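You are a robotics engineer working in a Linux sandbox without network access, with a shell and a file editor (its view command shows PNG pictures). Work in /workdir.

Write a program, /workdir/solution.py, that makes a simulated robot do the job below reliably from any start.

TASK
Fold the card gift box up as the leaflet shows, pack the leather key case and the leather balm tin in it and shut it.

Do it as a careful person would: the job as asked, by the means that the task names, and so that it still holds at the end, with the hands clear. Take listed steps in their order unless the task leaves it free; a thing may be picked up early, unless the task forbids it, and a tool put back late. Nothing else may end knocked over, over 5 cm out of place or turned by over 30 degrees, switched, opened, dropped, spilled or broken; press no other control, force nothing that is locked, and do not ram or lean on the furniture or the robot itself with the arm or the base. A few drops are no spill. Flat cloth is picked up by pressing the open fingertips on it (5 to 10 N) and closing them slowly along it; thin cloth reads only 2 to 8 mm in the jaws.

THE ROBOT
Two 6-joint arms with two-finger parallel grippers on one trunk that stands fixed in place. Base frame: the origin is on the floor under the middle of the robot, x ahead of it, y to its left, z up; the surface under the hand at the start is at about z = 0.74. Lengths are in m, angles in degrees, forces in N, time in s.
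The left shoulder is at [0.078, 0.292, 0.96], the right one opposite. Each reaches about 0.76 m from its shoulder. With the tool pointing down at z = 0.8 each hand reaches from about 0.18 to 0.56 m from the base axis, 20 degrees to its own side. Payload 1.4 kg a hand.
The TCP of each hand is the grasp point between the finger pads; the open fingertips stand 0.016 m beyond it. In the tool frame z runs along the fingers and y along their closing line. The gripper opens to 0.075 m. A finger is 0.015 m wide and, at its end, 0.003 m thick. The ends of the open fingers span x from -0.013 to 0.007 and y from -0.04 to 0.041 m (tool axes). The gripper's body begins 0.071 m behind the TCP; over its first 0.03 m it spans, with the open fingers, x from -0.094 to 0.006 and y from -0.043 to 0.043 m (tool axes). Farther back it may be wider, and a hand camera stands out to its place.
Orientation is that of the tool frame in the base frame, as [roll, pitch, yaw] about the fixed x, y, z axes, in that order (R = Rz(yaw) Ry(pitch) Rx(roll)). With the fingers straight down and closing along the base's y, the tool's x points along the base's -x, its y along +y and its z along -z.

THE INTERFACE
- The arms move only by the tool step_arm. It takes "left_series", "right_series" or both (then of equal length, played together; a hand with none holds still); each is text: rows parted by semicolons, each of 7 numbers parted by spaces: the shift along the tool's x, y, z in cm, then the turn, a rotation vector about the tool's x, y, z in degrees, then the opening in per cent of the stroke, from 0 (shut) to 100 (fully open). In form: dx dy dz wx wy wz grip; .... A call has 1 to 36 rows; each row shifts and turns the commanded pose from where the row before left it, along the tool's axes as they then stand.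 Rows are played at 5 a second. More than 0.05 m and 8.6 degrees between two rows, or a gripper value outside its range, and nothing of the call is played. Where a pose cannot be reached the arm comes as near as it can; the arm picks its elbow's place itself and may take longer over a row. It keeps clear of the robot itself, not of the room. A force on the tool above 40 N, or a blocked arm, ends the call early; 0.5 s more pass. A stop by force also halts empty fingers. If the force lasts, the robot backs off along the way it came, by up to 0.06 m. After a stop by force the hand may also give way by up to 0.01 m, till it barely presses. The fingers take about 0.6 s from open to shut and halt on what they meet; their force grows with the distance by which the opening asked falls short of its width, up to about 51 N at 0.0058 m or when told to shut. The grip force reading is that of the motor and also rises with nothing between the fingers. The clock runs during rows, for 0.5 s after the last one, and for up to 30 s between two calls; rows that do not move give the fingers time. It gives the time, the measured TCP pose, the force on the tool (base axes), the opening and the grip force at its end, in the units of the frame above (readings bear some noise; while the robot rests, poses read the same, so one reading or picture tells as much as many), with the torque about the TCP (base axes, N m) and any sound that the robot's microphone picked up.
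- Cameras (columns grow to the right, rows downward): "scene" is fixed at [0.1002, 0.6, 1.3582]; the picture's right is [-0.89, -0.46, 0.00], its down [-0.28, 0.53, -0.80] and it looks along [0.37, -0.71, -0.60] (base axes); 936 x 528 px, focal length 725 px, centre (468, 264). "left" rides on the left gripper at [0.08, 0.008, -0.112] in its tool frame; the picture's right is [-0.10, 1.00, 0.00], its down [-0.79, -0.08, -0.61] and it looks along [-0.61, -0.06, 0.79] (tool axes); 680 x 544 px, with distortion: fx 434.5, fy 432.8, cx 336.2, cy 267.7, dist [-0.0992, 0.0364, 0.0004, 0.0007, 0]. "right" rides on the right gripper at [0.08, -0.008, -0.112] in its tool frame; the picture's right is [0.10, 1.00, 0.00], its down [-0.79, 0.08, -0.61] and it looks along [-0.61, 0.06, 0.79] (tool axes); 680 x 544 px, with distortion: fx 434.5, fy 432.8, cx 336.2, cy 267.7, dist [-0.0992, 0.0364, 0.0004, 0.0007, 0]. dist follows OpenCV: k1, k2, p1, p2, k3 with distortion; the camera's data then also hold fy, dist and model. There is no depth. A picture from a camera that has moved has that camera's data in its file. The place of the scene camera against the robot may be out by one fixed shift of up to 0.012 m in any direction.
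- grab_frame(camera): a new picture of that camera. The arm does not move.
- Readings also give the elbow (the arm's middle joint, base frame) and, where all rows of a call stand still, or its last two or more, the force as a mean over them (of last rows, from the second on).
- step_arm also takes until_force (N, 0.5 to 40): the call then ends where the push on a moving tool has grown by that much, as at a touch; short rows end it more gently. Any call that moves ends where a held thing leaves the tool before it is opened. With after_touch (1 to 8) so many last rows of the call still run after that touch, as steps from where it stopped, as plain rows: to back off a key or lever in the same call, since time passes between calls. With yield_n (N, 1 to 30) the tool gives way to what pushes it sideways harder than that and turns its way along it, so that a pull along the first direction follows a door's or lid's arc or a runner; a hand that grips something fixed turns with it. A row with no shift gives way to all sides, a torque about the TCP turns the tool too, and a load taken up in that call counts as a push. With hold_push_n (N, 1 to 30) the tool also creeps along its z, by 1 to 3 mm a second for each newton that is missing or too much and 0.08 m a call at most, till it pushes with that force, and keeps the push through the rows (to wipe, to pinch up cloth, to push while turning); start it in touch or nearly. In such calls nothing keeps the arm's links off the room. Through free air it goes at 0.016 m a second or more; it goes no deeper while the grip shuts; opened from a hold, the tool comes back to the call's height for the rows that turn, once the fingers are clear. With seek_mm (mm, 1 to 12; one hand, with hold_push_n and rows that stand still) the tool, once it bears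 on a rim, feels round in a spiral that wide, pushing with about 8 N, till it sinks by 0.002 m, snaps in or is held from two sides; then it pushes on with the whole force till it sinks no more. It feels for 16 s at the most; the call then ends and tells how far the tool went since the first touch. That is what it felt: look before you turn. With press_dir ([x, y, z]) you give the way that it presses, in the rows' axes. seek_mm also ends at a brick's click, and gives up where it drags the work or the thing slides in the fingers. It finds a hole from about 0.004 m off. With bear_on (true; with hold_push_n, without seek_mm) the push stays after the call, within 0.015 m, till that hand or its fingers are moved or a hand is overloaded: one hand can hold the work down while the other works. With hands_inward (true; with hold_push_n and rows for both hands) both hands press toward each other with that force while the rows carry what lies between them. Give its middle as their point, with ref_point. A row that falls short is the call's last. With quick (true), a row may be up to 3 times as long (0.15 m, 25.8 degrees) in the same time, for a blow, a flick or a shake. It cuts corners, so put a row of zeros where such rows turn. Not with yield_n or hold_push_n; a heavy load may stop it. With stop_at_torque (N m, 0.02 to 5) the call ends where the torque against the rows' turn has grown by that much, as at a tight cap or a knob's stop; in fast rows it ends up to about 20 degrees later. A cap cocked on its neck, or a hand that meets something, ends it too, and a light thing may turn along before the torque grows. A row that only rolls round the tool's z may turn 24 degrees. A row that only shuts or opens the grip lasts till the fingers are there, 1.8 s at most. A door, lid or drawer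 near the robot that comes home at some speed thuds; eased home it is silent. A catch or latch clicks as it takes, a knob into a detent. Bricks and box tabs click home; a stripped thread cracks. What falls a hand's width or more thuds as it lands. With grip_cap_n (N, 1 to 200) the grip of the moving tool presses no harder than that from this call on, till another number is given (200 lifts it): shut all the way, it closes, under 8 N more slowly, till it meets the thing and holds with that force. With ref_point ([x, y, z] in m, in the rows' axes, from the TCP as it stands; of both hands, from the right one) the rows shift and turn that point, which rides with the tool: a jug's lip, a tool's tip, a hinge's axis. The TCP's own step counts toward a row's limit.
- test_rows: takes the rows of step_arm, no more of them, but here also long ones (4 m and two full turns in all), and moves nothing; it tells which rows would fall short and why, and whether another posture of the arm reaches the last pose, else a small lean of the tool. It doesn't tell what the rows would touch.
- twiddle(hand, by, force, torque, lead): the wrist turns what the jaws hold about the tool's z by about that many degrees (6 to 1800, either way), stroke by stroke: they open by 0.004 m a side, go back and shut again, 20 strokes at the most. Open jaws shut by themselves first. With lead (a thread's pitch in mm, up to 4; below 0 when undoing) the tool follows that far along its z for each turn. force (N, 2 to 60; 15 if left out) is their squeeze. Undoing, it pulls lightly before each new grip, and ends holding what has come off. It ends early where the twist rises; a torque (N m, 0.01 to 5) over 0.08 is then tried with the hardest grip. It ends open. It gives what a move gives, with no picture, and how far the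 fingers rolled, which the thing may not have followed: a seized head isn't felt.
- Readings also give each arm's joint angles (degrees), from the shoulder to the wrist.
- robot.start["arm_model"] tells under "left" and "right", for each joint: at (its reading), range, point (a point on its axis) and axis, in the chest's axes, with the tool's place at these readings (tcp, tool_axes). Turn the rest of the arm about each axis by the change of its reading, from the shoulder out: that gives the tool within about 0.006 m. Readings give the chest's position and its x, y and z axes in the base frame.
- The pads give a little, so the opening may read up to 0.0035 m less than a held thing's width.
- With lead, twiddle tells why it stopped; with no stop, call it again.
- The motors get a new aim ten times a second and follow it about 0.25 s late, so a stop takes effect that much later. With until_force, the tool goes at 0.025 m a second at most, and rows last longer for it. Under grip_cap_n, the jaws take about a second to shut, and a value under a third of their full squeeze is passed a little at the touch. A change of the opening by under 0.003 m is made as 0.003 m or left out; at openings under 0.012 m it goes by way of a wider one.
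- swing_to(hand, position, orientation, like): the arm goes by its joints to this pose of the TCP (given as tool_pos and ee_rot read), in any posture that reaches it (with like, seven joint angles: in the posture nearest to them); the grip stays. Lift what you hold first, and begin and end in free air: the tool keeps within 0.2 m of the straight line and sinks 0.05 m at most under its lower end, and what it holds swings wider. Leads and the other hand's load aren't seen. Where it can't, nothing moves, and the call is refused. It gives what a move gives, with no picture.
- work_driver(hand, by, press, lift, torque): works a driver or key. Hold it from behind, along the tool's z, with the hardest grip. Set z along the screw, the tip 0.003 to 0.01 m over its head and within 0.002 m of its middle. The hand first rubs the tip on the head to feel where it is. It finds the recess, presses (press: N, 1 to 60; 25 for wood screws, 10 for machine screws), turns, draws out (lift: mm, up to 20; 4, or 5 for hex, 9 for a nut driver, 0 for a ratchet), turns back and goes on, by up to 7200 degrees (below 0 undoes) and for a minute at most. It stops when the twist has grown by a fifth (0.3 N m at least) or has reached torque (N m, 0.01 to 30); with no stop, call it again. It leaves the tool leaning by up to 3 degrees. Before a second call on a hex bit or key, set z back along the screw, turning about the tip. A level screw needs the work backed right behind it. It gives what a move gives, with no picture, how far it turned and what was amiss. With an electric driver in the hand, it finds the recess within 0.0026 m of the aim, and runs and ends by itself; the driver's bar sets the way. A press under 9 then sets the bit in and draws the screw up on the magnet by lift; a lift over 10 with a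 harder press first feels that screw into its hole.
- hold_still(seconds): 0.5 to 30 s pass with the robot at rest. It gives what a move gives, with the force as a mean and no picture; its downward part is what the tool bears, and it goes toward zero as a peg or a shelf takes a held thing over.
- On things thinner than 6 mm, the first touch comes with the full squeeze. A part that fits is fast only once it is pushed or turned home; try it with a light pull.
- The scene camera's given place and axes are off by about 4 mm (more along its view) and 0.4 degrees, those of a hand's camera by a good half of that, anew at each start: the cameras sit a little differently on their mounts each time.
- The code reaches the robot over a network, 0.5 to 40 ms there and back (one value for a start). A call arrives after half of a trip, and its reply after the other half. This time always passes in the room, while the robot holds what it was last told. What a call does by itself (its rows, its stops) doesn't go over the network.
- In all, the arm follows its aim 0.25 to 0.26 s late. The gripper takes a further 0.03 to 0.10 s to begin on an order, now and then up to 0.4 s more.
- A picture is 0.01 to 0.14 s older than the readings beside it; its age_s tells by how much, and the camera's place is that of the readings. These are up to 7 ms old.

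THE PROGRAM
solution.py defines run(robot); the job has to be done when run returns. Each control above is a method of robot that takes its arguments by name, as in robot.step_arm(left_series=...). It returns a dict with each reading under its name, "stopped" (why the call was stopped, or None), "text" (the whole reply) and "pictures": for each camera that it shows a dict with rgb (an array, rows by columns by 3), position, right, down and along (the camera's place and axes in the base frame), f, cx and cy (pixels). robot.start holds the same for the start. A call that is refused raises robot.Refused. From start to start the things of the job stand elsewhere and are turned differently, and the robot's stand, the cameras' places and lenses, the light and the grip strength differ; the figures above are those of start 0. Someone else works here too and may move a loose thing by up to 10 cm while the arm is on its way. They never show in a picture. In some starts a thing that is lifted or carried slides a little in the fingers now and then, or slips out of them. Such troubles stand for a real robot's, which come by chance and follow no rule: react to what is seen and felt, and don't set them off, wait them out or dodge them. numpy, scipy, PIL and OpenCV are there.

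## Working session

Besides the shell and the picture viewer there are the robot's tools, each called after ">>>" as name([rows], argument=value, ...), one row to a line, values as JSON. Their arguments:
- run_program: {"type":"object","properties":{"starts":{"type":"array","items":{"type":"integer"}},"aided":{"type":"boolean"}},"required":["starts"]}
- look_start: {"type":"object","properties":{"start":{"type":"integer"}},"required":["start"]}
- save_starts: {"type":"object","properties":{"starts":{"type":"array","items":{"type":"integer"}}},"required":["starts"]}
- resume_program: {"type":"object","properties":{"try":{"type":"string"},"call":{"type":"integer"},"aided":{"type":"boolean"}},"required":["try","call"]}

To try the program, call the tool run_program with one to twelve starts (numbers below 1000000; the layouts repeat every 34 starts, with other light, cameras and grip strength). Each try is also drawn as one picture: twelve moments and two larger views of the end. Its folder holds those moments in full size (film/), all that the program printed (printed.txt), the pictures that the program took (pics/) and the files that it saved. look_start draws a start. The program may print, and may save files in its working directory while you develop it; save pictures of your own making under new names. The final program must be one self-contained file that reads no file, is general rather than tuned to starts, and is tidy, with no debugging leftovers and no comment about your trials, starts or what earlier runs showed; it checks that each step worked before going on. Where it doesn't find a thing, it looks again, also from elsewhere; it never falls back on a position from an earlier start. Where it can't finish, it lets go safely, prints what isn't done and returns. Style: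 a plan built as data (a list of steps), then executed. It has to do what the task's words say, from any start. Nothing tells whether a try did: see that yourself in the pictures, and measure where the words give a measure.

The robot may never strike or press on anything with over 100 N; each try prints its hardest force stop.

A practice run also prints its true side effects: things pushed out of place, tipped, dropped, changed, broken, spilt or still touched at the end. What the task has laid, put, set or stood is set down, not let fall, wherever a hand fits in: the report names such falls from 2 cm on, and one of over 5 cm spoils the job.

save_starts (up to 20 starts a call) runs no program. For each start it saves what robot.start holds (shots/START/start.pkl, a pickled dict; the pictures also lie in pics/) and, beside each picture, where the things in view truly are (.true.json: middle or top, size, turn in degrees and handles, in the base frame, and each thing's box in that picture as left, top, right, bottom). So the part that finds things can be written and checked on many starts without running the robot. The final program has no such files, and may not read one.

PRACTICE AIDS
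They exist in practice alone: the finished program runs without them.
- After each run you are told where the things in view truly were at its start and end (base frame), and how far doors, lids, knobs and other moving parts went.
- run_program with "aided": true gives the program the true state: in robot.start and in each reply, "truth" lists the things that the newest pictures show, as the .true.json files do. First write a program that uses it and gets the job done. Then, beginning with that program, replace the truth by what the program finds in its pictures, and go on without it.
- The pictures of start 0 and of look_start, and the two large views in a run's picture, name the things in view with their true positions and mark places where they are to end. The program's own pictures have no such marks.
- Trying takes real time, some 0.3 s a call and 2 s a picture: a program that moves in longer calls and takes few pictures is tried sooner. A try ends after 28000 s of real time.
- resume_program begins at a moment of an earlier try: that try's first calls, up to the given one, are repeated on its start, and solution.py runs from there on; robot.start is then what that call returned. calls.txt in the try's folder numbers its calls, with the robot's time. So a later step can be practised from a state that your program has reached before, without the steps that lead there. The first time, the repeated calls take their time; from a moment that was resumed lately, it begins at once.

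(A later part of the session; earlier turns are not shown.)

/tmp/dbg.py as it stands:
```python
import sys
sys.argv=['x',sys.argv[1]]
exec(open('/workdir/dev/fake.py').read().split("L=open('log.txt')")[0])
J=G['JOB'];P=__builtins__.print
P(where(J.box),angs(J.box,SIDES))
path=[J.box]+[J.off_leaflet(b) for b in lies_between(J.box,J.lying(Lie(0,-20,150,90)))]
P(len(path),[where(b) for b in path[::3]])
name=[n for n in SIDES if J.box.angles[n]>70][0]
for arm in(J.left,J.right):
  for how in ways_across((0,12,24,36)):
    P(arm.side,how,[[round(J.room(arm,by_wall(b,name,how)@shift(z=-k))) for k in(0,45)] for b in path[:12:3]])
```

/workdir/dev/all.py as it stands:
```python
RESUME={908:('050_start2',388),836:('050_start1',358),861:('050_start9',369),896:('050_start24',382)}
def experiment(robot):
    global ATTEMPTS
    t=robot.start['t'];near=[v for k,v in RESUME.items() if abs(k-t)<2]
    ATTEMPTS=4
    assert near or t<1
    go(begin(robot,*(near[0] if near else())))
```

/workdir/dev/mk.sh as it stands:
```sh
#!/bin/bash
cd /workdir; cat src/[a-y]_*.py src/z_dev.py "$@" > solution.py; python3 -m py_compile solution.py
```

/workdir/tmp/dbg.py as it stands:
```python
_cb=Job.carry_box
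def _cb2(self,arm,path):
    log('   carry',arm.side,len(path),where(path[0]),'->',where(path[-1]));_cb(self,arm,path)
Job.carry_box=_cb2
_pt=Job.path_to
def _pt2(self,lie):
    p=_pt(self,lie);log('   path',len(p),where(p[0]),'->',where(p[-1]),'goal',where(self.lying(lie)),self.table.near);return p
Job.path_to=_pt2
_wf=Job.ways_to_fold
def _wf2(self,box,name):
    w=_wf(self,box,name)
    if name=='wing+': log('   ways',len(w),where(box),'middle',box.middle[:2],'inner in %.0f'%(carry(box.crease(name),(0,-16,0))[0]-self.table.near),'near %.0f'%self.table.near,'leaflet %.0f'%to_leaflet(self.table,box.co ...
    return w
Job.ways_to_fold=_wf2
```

View /workdir/tmp/mosaic59.png

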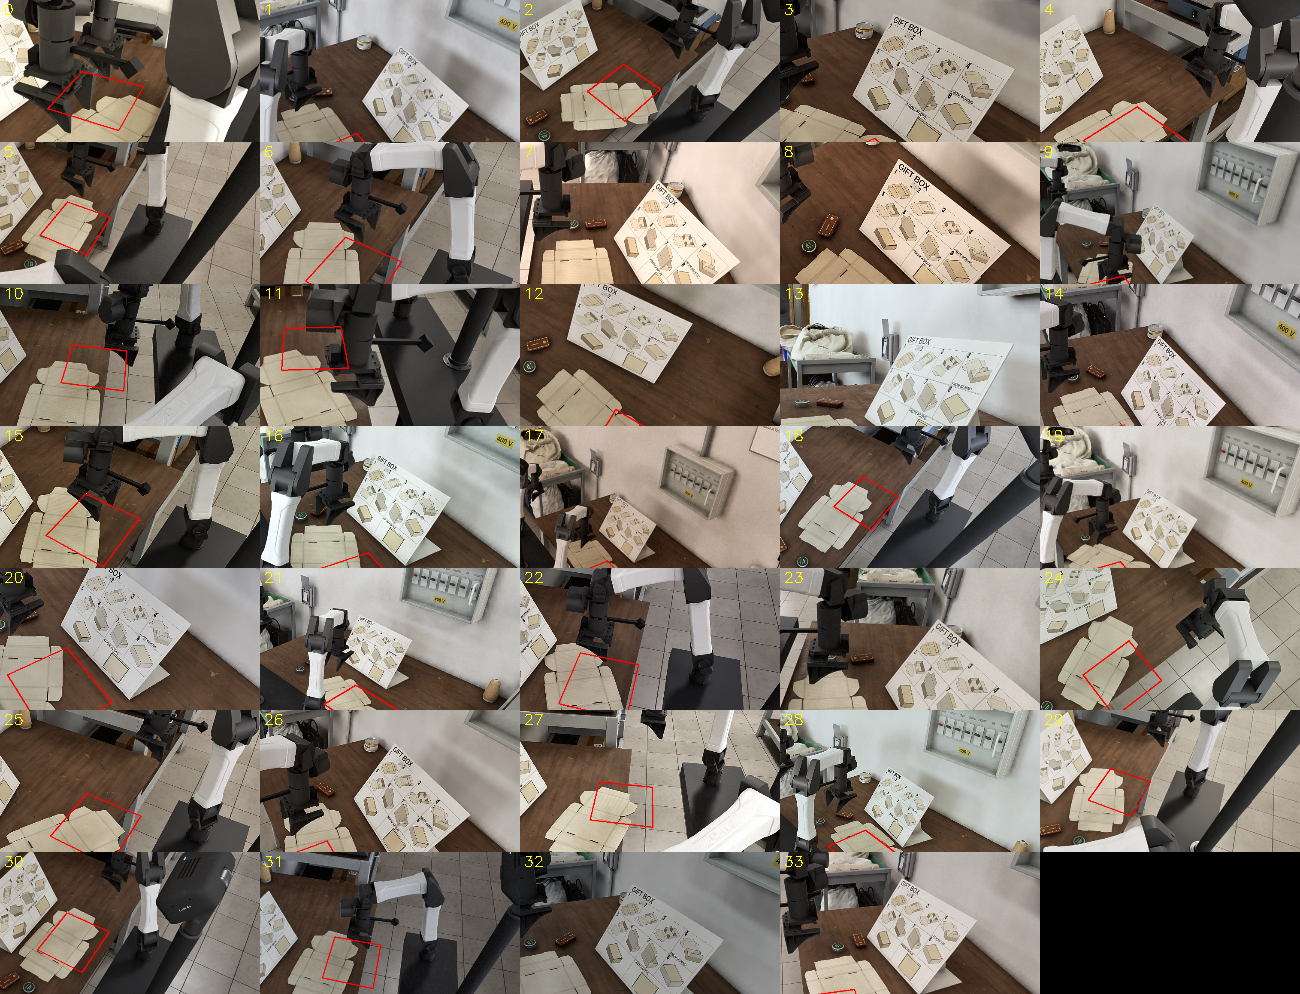

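```bash
cd /workdir; dev/mk.sh dev/all.py tmp/dbg.py; for l in 6 26; do SEED=3 python3 dev/fake.py $l v | sed -n '/STEP fold the other/,/STEP turn the front/p' | cut -c1-150 | head -20; done;  SEED=1 python3 dev/fake.py 26 v | sed -n '/STEP fold the other/,/STEP turn the front/p' | cut -c1-150 | head -20; python3 dev/brief.py 058_start162 "fold the other" "turn the front" | cut -c1-150 | head -22; python3 dev/brief.py 058_start142 "fold the other" "turn the front" | cut -c1-150 | head -12
```

```text
STEP fold the other side up call 53 t=169 11:30:47
   path 29 438 -182 213 -> 468 -40 128 goal 468 -40 128 352.5745655572035
   carry right 7 438 -182 213 -> 445 -111 213
   path 27 443 -115 214 -> 468 -40 128 goal 468 -40 128 352.5745655572035
   carry left 12 443 -115 214 -> 453 -31 195
   path 21 453 -27 195 -> 468 -40 128 goal 468 -40 128 352.5745655572035
   carry left 4 453 -27 195 -> 453 -32 195
   path 21 451 -26 196 -> 468 -40 128 goal 468 -40 128 352.5745655572035
   carry left 5 451 -26 196 -> 452 -35 196
   path 18 451 -36 196 -> 468 -40 128 goal 468 -40 128 352.5745655572035
   carry left 4 451 -36 196 -> 452 -34 192
   path 20 457 -24 192 -> 468 -40 128 goal 468 -40 128 352.5745655572035
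   carry left 5 457 -24 192 -> 454 -35 192
PRINT Trying to fold the other side up: the box does not get to its place
   path 17 448 -36 192 -> 468 -40 128 goal 468 -40 128 352.5745655572035
PRINT Trying to fold the other side up: no hand reaches a wall
   path 20 450 -29 192 -> 468 -40 128 goal 468 -40 128 352.5745655572035
   carry left 5 450 -29 192 -> 452 -36 192
   path 17 450 -37 193 -> 468 -40 128 goal 468 -40 128 352.5745655572035
PRINT Trying to fold the other side up: no hand reaches a wall
STEP fold the other side up call 46 t=146 11:30:53
   path 43 464 -206 346 -> 477 -40 128 goal 477 -40 128 362.3264043463363
   carry right 15 464 -206 346 -> 467 -47 356
   path 34 466 -53 355 -> 477 -40 128 goal 477 -40 128 362.3264043463363
   carry right 7 466 -53 355 -> 465 -43 360
   path 30 464 -44 1 -> 477 -40 128 goal 477 -40 128 362.3264043463363
PRINT Trying to fold the other side up: no hand reaches a wall
   path 30 461 -44 2 -> 477 -40 128 goal 477 -40 128 362.3264043463363
PRINT Trying to fold the other side up: no hand reaches a wall
   path 30 463 -41 1 -> 477 -40 128 goal 477 -40 128 362.3264043463363
PRINT Trying to fold the other side up: no hand reaches a wall
   path 30 461 -41 0 -> 477 -40 128 goal 477 -40 128 362.3264043463363
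PRINT Trying to fold the other side up: no hand reaches a wall
GAVE UP fold the other side up

STEP fold the other side up call 46 t=147 11:30:58
   path 44 449 -209 342 -> 472 -40 128 goal 472 -40 128 356.7083052170237
   carry right 16 449 -209 342 -> 464 -50 356
   path 31 461 -47 355 -> 472 -40 128 goal 472 -40 128 356.7083052170237
   carry right 4 461 -47 355 -> 464 -50 360
   path 33 472 -50 360 -> 472 -40 128 goal 472 -40 128 356.7083052170237
PRINT Trying to fold the other side up: no hand reaches a wall
   path 34 474 -51 358 -> 472 -40 128 goal 472 -40 128 356.7083052170237
   carry right 6 474 -51 358 -> 457 -40 358
   path 30 455 -39 0 -> 472 -40 128 goal 472 -40 128 356.7083052170237
   carry left 32 455 -39 0 -> 472 -40 128
   chose grip:1 R (0, 10, 25) room 22
   chose grip:1 R (0, 10, 25) room 20
   chose grip:1 R (0, 10, 25) room 23
STEP turn the front ears in call 94 t=296 11:31:01
== 058_start162
STEP fold the other side up call 114 t=267 10:51:23
 115 take_wall:2 R[86 -34 27] a[2 0 3] F[1 -1 1] g2.1/53 | 454 -191 347 
 116 carry_box:7 R[86 -35 28] a[1 1 2] F[-9 -1 1] g2.1/53 | 432 -56 16 
 117 let_go:1 R[87 -51 73] a[0 -1 -2] F[-3 0 -2] g44.5/0 | 431 -56 16 
 119 look R m0.000 s7177 430 -56 16 | err [-1 1] -0.1 m0.000 
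 121 take_wall:2 L[87 2 30] a[-1 -1 0] F[-5 6 0] g2.1/53 | 431 -58 16 
 122 carry_box:7 L[88 2 31] a[-7 -1 -1] F[3 2 3] g2.1/53 | 435 -34 127 s+=90 
 123 let_go:1 L[85 20 71] a[-1 1 0] F[6 -1 -2] g44.7/0 | 438 -35 128 s+=87 
 chose grip:1 R (0, 10, 0) room 29
 126 look R m0.000 s6000 435 -37 128 s-=1 | err [0 3] -0.1 s-=0 m0.000 
 chose grip:1 R (0, 10, 0) room 29
 127 prise:11 R[-110 6 6] a[-1 -2 1] F[0 -1 1] g74.5/0 | 438 -35 128 
 131 prise:14 R[-110 4 -4] a[-2 -1 4] F[0 1 22] g74.5/0 | 437 -35 128 
 132 prise:17 R[-104 5 -3] a[0 -2 4] F[-3 -3 20] g63.4/14 | 439 -37 128 
 133 prise:25 R[-105 5 8] a[2 -2 6] F[-3 -1 20] g48.5/7 | 439 -37 128 s-=25 
 134 prise:33 R[-120 19 -3] a[11 -16 3] F[-3 2 24] g71.4/0 | 439 -37 128 s-=6 
 135 prise:17 R[-111 22 -3] a[6 -19 4] F[-5 -1 22] g47.3/11 | 439 -37 128 
 136 prise:34 R[-110 8 32] a[1 -1 -1] F[1 5 -3] g53.1/0 | 437 -32 128 s-=8 
 138 look R m0.000 s5975 435 -33 129 s-=9 | err [0 3] 0.3 s-=8 m0.000 
 chose grip:1 R (0, 10, 0) room 29
 139 prise:11 R[-109 4 15] a[-2 -2 2] F[1 0 2] g75.0/0 | 437 -32 128 
== 058_start142
STEP fold the other side up call 100 t=227 10:52:12
 101 take_wall:2 R[-88 2 28] a[-2 -1 2] F[0 0 0] g2.2/53 | 443 -201 213 s-=88 
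 102 carry_box:7 R[-88 0 29] a[-4 -2 1] F[8 1 2] g2.2/53 | 428 -108 213 
 103 let_go:1 R[-90 -3 77] a[-2 1 -2] F[-1 1 -1] g44.5/0 | 428 -108 212 s-=86 
 105 look R m0.000 s7878 427 -108 213 | err [1 0] 0.1 m0.000 
 107 take_wall:2 L[-86 -2 30] a[-1 1 0] F[1 -2 1] g2.0/52 | 428 -108 213 s-=88 
 108 carry_box:7 L[-83 4 30] a[1 -3 0] F[4 -2 1] g2.0/53 | 427 -28 174 
 109 let_go:1 L[-82 -27 65] a[0 1 2] F[-11 4 -1] g44.8/0 | 427 -28 173 s-=86 
 111 look L m0.000 s6032 426 -27 173 | err [1 -1] -0.4 m0.000 
 113 take_wall:2 R[-85 16 27] a[-2 -1 3] F[1 2 1] g2.2/53 | 427 -27 173 s-=88 
 114 carry_box:7 R[-85 18 27] a[-5 -2 3] F[2 7 2] g2.2/54 | 441 -38 129 
```

```bash
cd /workdir && ls src && wc -l src/*.py && grep -n "TURNS_INSIDE" src/*.py && ls runs | tail -15
```

```text
a_geo.py
b_arm.py
c_box.py
d_see.py
e_find.py
f_job.py
g_meet.py
h_job.py
z_dev.py
   109 src/a_geo.py
   292 src/b_arm.py
    87 src/c_box.py
   253 src/d_see.py
   208 src/e_find.py
   290 src/f_job.py
   162 src/g_meet.py
   802 src/h_job.py
   127 src/z_dev.py
  2330 total
src/h_job.py:7:TURNS_INSIDE = 100.0    # how far from the table's edge the box need be while it is turned
src/h_job.py:59:        yaw, handy, stops = yaw_of(self.box.place), lie._replace(inside=min(lie.inside, TURNS_INSIDE)), [self.box]
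057_start120
057_start127
057_start134
058_start138
058_start140
058_start142
058_start146
058_start153
058_start154
058_start160
058_start161
058_start162
058_start163
058_start167
058_start169
```

```bash
cd /workdir && sed -n 1,260p src/h_job.py
```

```text
# ---------------------------------------------------------------- the job

# Where the middle of the panel that the box rests on lies for a piece of work.
# x counts from the line along which work is done; inside is the least that it keeps from the table's edge.
Lie = namedtuple('Lie', 'x y yaw inside resting', defaults=['base'])
CLEAR = 45.0            # how far a hand draws back to be clear of a wall
TURNS_INSIDE = 100.0    # how far from the table's edge the box need be while it is turned


def require(condition, complaint):
    if not condition:
        raise Failure(complaint)


class Job(Bench):

    # ------------------------------------------------------------ moving the box

    @property
    def line(self):
        """How far ahead work is done: in good reach and short of the leaflet."""
        leaflet = carry(self.table.leaflet, [(0, LEAFLET_WIDTH / 2, 0), (0, -LEAFLET_WIDTH / 2, 0)])[:, 0].min()
        return min(400, leaflet - 175)

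    def off_leaflet(self, box):
        lack = max(15 - to_leaflet(self.table, box.corners()).min(), 0)
        return box.at(pose(-lack / cos(LEAFLET_LEAN) * self.table.leaflet[:3, 0]) @ box.place)

    def lying(self, lie):
        x = max(self.line + lie.x, self.table.near + lie.inside)
        place = box_at(x, lie.y, lie.yaw) @ shift(y=-MIDDLES[lie.resting])
        return self.off_leaflet(self.box.at(place, lie.resting))

    def over_edge(self, box):
        """The box rocked back as far as a flat front ear needs to pass over the table's edge without catching on it."""
        ears = ['front ear' + name[-1] for name in SIDES if box.angles[name] < 45]
        inside = min((carry(box.panels()[name], OUTLINES[name])[:, 0].max() - self.table.near for name in ears), default=np.inf)
        return rocked_back(box, np.interp(inside, (20, 45), (6, 0)))

    def take_wall(self, arm, name, how):
        T = by_wall(self.box, name, how)
        self.rig.play(self.travel(arm, T @ shift(z=-CLEAR), 50).wait(1).to(T, step=14).to(gap=0, rows=4), grip_cap_n=SQUEEZE)
        require(1 < arm.gap < 13, 'the %s hand has missed the wall' % arm.side)

    def carry_box(self, arm, path):
        """Slides and tips the box, which the hand holds, through the lies of a path."""
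        way, held = Way(arm), inv(self.box.panels()['base']) @ arm.aim.pose
        level = abs(path[-1].panels()['base'][2, 2] - self.box.panels()['base'][2, 2]) < 0.01
        for box in path[1:]:
            way.add(box.panels()['base'] @ held, push=-1.5 * Z * level)
        self.box = path[-1]
        self.rig.play(way.wait(2), carrying=True)

    def let_go(self, arm):
        self.rig.play(Way(arm).to(push=0 * Z, rows=2).wait(3, 45).to(arm.aim.pose @ shift(z=-CLEAR)))

    def path_to(self, lie):
        """The lies on the way to one. The box is turned in good reach, and drawn there first if the turn is wide."""
        yaw, handy, stops = yaw_of(self.box.place), lie._replace(inside=min(lie.inside, TURNS_INSIDE)), [self.box]
        for stop, wider_than in ((handy._replace(yaw=yaw), 60), (handy, 15)):
            if abs(wrap(lie.yaw - yaw)) > wider_than and not any(
                    lies_near(self.lying(stop), box, 10) for box in (stops[-1], self.lying(lie))):
                stops.append(self.lying(stop))
        stops.append(self.lying(lie))
        return [self.box] + [self.off_leaflet(box) for leg in zip(stops, stops[1:]) for box in lies_between(*leg)]

    def stretch(self, arm, grip, path, enough):
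        """Up to which lie of a path the hand can take the box with enough room, if it holds a wall so."""
        last = 0
        for k, box in enumerate(path):
            T, rocked = by_wall(box, *grip), by_wall(self.over_edge(box), *grip)
            clear = self.room(arm, T @ shift(z=-CLEAR)) > enough / 2
            if min(self.room(arm, T), self.room(arm, rocked)) < enough or not (clear or k):
                break
            last = k if clear else last
        return last

    def longest_go(self, holds, path):
        """The hand and grip that take the box farthest along a path, and the lies that they take it through."""
        for enough in (8, 1):
            best, last = None, 0
            for hold in holds:
                reached = self.stretch(*hold, path, enough)
                if reached > last:
                    best, last = hold, reached
                if last == len(path) - 1:
                    break
            if best:
                return *best, path[:last + 1]
        raise Failure('no hand reaches a wall')

    def bring(self, lie, slack=25.0):
        """Takes the box by an upright wall and moves it, in as many goes as the reach asks, till it lies so."""
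        walls = ['front'] if self.box.angles['inner'] > 60 else [name for name in SIDES if self.box.angles[name] > 70]
        holds = [(arm, (name, how)) for how in ways_across((0, 12, -12, 24, 36), (0, 15, -15, 35, -35))
                 for name in walls if fits_in(name, how) for arm in (self.left, self.right)]
        for _ in range(6):
            goal = self.lying(lie)
            short = (goal.middle - self.box.middle)[0] * (self.box.middle[0] < self.table.near + lie.inside)
            if lies_near(self.box, goal, slack) and short < 8:
                return
            path = self.path_to(lie)
            arm, grip, go = self.longest_go(holds, path)
            self.park(self.other(arm))
            self.take_wall(arm, *grip)
            self.carry_box(arm, [go[0], *map(self.over_edge, go), go[-1]])
            self.let_go(arm)
            if len(go) < len(path):
                self.inspect(arm)
        raise Failure('the box does not get to its place')

    def stances(self, arm, spot):
        home = homeward(arm, carry(self.box.place, (*spot, 0)))
        return [(spot, home + by, dip) for dip in (0, 12, 24, 36) for by in (0, 30, -30, 60, -60, 90, -90)]

    def pin(self, arm, stances, beside, force):
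        """Pins the card to the table with shut fingertips, clear of the poses that the other hand will take."""
        stance = self.choose(arm, stances, lambda stance: [standing(self.box, *stance) @ shift(z=-back)
                                                           for back in (0, 75)], beside)
        T = standing(self.box, *stance)
        self.rig.play(self.travel(arm, T @ shift(z=-75), 0).to(pose(8 * Z) @ T, step=20))
        self.rig.settle(arm, within=2)
        self.rig.play(Way(arm).to(T, rows=2).to(push=-force * Z, rows=3))

    def unpin(self, arm):
        self.rig.play(Way(arm).to(push=0 * Z, rows=3).to(arm.aim.pose @ shift(z=-75)))

    def drag(self, arm, run):
        """Slides the flat blank along under the open fingertips."""
        stances = [stance for spot in ((0, 0), (0, 90), (0, -90), (0, 180)) for stance in self.stances(arm, spot)]
        stance = self.choose(arm, sorted(stances, key=lambda stance: stance[2]), lambda stance: [
            pose(by) @ standing(self.box, *stance) for by in (0 * run, run)])
        T = standing(self.box, *stance)
        self.park(self.other(arm))
        self.rig.play(self.travel(arm, pose(12 * Z) @ T, STROKE).to(T, rows=2).to(push=-12 * Z, rows=3)
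                      .to(push=3.5 * unit(run) - 12 * Z, rows=2).by(run, step=12).wait(1))
        lack = np.clip((arm.aim.pose - arm.pose)[:3, 3] @ unit(run), 0, 35)
        self.rig.play(Way(arm).by(lack * unit(run), step=12).wait(1))
        arm.stay()
        self.rig.play(Way(arm).add(push=-8 * Z).to(push=0 * Z, rows=3).by(30 * Z))
        self.box = self.box.at(pose(run) @ self.box.place)

    # ------------------------------------------------------------ the sides, the wings and the flap

    def prise(self, arm, name, how):
        """Pins the parent with one finger and rolls the panel's edge up with the other, so that it stays a little raised."""
        def rolled(roll, gap, lift=0.0):
            T = at_crease(frame, how, roll, -back + (gap / 2 + 1) * cos(roll), (gap / 2 + 1) * sin(roll) + lift)
            pinned = carry(frame, (how[2], -back + 12 * (roll < 0), 0)) - T[:3, 3]
            push = -frame[:3, 1:3] @ (2, 23 - 3 * (self.attempt % 2))
            return T, np.r_[push, np.cross(pinned, push)]

        frame, length, angle = self.box.crease(name), length_of(name), self.box.angles[name]
        back = min(STROKE - 10 - length, 16)
        wide, above = back + length + 10, 6 + length * sin(angle)
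        self.rig.play(self.travel(arm, rolled(-2.3, wide, above + 19)[0], wide).to(rolled(-2.3, wide, above)[0], step=8))
        self.rig.settle(arm)
        T, push = rolled(-2.3, wide)
        self.rig.play(Way(arm).to(T, step=4).to(push=push, rows=3).wait(2))
        for _ in range(2):
            T, push = rolled(-2.3, back + length * cos(angle))
            self.rig.play(Way(arm).to(T, 0, push, rows=3).wait(3), grip_cap_n=13)
            if arm.gap < length - 4:
                break
            back = np.clip(arm.gap - length * cos(angle), 1, 22)
            way, wide = Way(arm), min(back + length + 8, STROKE)
            for roll in steps(-2.3, 20, 4):
                T, push = rolled(roll, back * cos(roll) + np.sqrt(length**2 - (back * sin(roll))**2))
                way.add(T, 0, push)
            self.rig.play(way.wait(6))
            if arm.gap < length - 8:
                break
            angle = 0.45 * (angle + 27)
            way = Way(arm)
            for roll in (20, 20, 15, 9, 3, -2.3):
                T, push = rolled(roll, wide)
                way.add(T, wide, push)
            self.rig.play(way.wait(1))
        self.rig.play(Way(arm).to(gap=arm.gap + 6, push=0 * Z, rows=4).by(30 * Z), grip_cap_n=SQUEEZE)
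        self.box = self.box.bent({name: angle})

    def stand_up(self, arm, name, how):
        """Shuts the fingers on a raised panel: its edge stays on the outer finger while the inner one climbs it."""
        def astride(bent, lift=0.0):
            climbed = length - bite / sin(min(bent, max(angle, 65)))
            gap = (length - climbed) * cos(bent)
            return at_crease(frame, how, 0, climbed * cos(bent) + gap / 2, climbed * sin(bent) + lift), gap

        frame, length, angle = self.box.crease(name), length_of(name), self.box.angles[name]
        bite = length * sin(min(angle, 18))
        T, gap = astride(angle)
        self.rig.play(self.travel(arm, astride(angle, bite + 12)[0], min(gap + 28, STROKE)))
        self.rig.settle(arm, within=1.5)
        way = Way(arm).to(T, step=7).wait(1).to(push=-8 * frame[:3, 2] * (angle < 19), rows=3)
        for opening in steps(way.last.gap, gap, 5):
            way.add(gap=opening)
        for bent in np.geomspace(angle, 90, 17)[1:]:
            T, gap = astride(bent)
            way.add(T, max(gap - 5, 0), -7 * frame[:3, 2])
        self.rig.play(way.to(gap=0, rows=2).to(push=-3 * frame[:3, 2], rows=2).wait(3))
        require(1 < arm.gap < 10, 'the %s has not come up' % name)

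    def overbend(self, arm, name, how, peak):
        """Holds an upright panel so far over that it springs back to where it is wanted.

        Tells whether the fingers held it far enough from the crease to get there.
        """
        frame, length, rest = self.box.crease(name), length_of(name), max(KEPT * peak, 87)
        grip = np.clip(carry(inv(frame), arm.pose[:3, 3])[2], length - 24, length - 8)
        way = Way(arm).to(by_faces(frame, how, 90, grip), rows=2).wait(2)
        for bent in steps(90, peak + 2, 6):
            way.add(*bending(frame, how, bent, peak, grip, length))
        self.rig.play(way.wait(2))
        self.rig.rest(5)
        way = Way(arm)
        for bent in steps(peak + 2, rest, 6):
            way.add(*bending(frame, how, bent, peak, grip, length)[:2], -2 * frame[:3, 2])
        self.rig.play(way.wait(1).to(gap=45, push=0 * Z, rows=3).to(by_faces(frame, how, rest, length + 15)))
        self.box = self.box.bent({name: KEPT * peak})
        return grip > 26.5

    def ways_to_fold(self, box, name):
        """The ways to set the fingers across a crease in which the inner one has the table well under it.

        Those come last in which the outer one may catch on the table's edge.
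        """
        def inside(how, out):
            return carry(frame, (how[2], out, 0))[0] - self.table.near

        frame = box.crease(name)
        ways = ways_across((10, 0, 20, -10, 30), (0,) if name.startswith('wing') else (0, 25, -25))
        return sorted((how for how in ways if inside(how, -16) > 22), key=lambda how: -20 < inside(how, length_of(name) + 10) < 12)

    def fold_up(self, arm, name, peak):
        """Folds a side, a wing or the flap up where the box lies."""
        def grip():
            return self.choose(arm, self.ways_to_fold(self.box, name), lambda how: folding(self.box, name, how, peak),
                               enough=18)

        heading = yaw_of(self.box.crease(name)) + grip()[0]
        self.inspect(arm, [name], heading, 6)
        for _ in range(3):
            if self.box.angles[name] < 14.5:
                self.prise(arm, name, grip())
                least = self.box.angles[name] - (5 if name in SIDES else 2)
                self.inspect(arm, [name], heading, 6)
                self.box = self.box.bent({name: np.clip(self.box.angles[name], least, 17)})
        require(self.box.angles[name] > 11, 'the edge of the %s does not lift' % name)
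        for _ in range(2):
            how = grip()
            self.stand_up(arm, name, how)
            well_held = self.overbend(arm, name, how, peak)
            self.inspect(arm, [name], heading)
            if well_held and self.box.angles[name] > KEPT * peak - 9:
                return
        raise Failure('the %s has sprung back' % name)

    def handiest_side(self, box, peak):
        """The hand and the side that are best for each other as the blank lies, and the room that they have.
```

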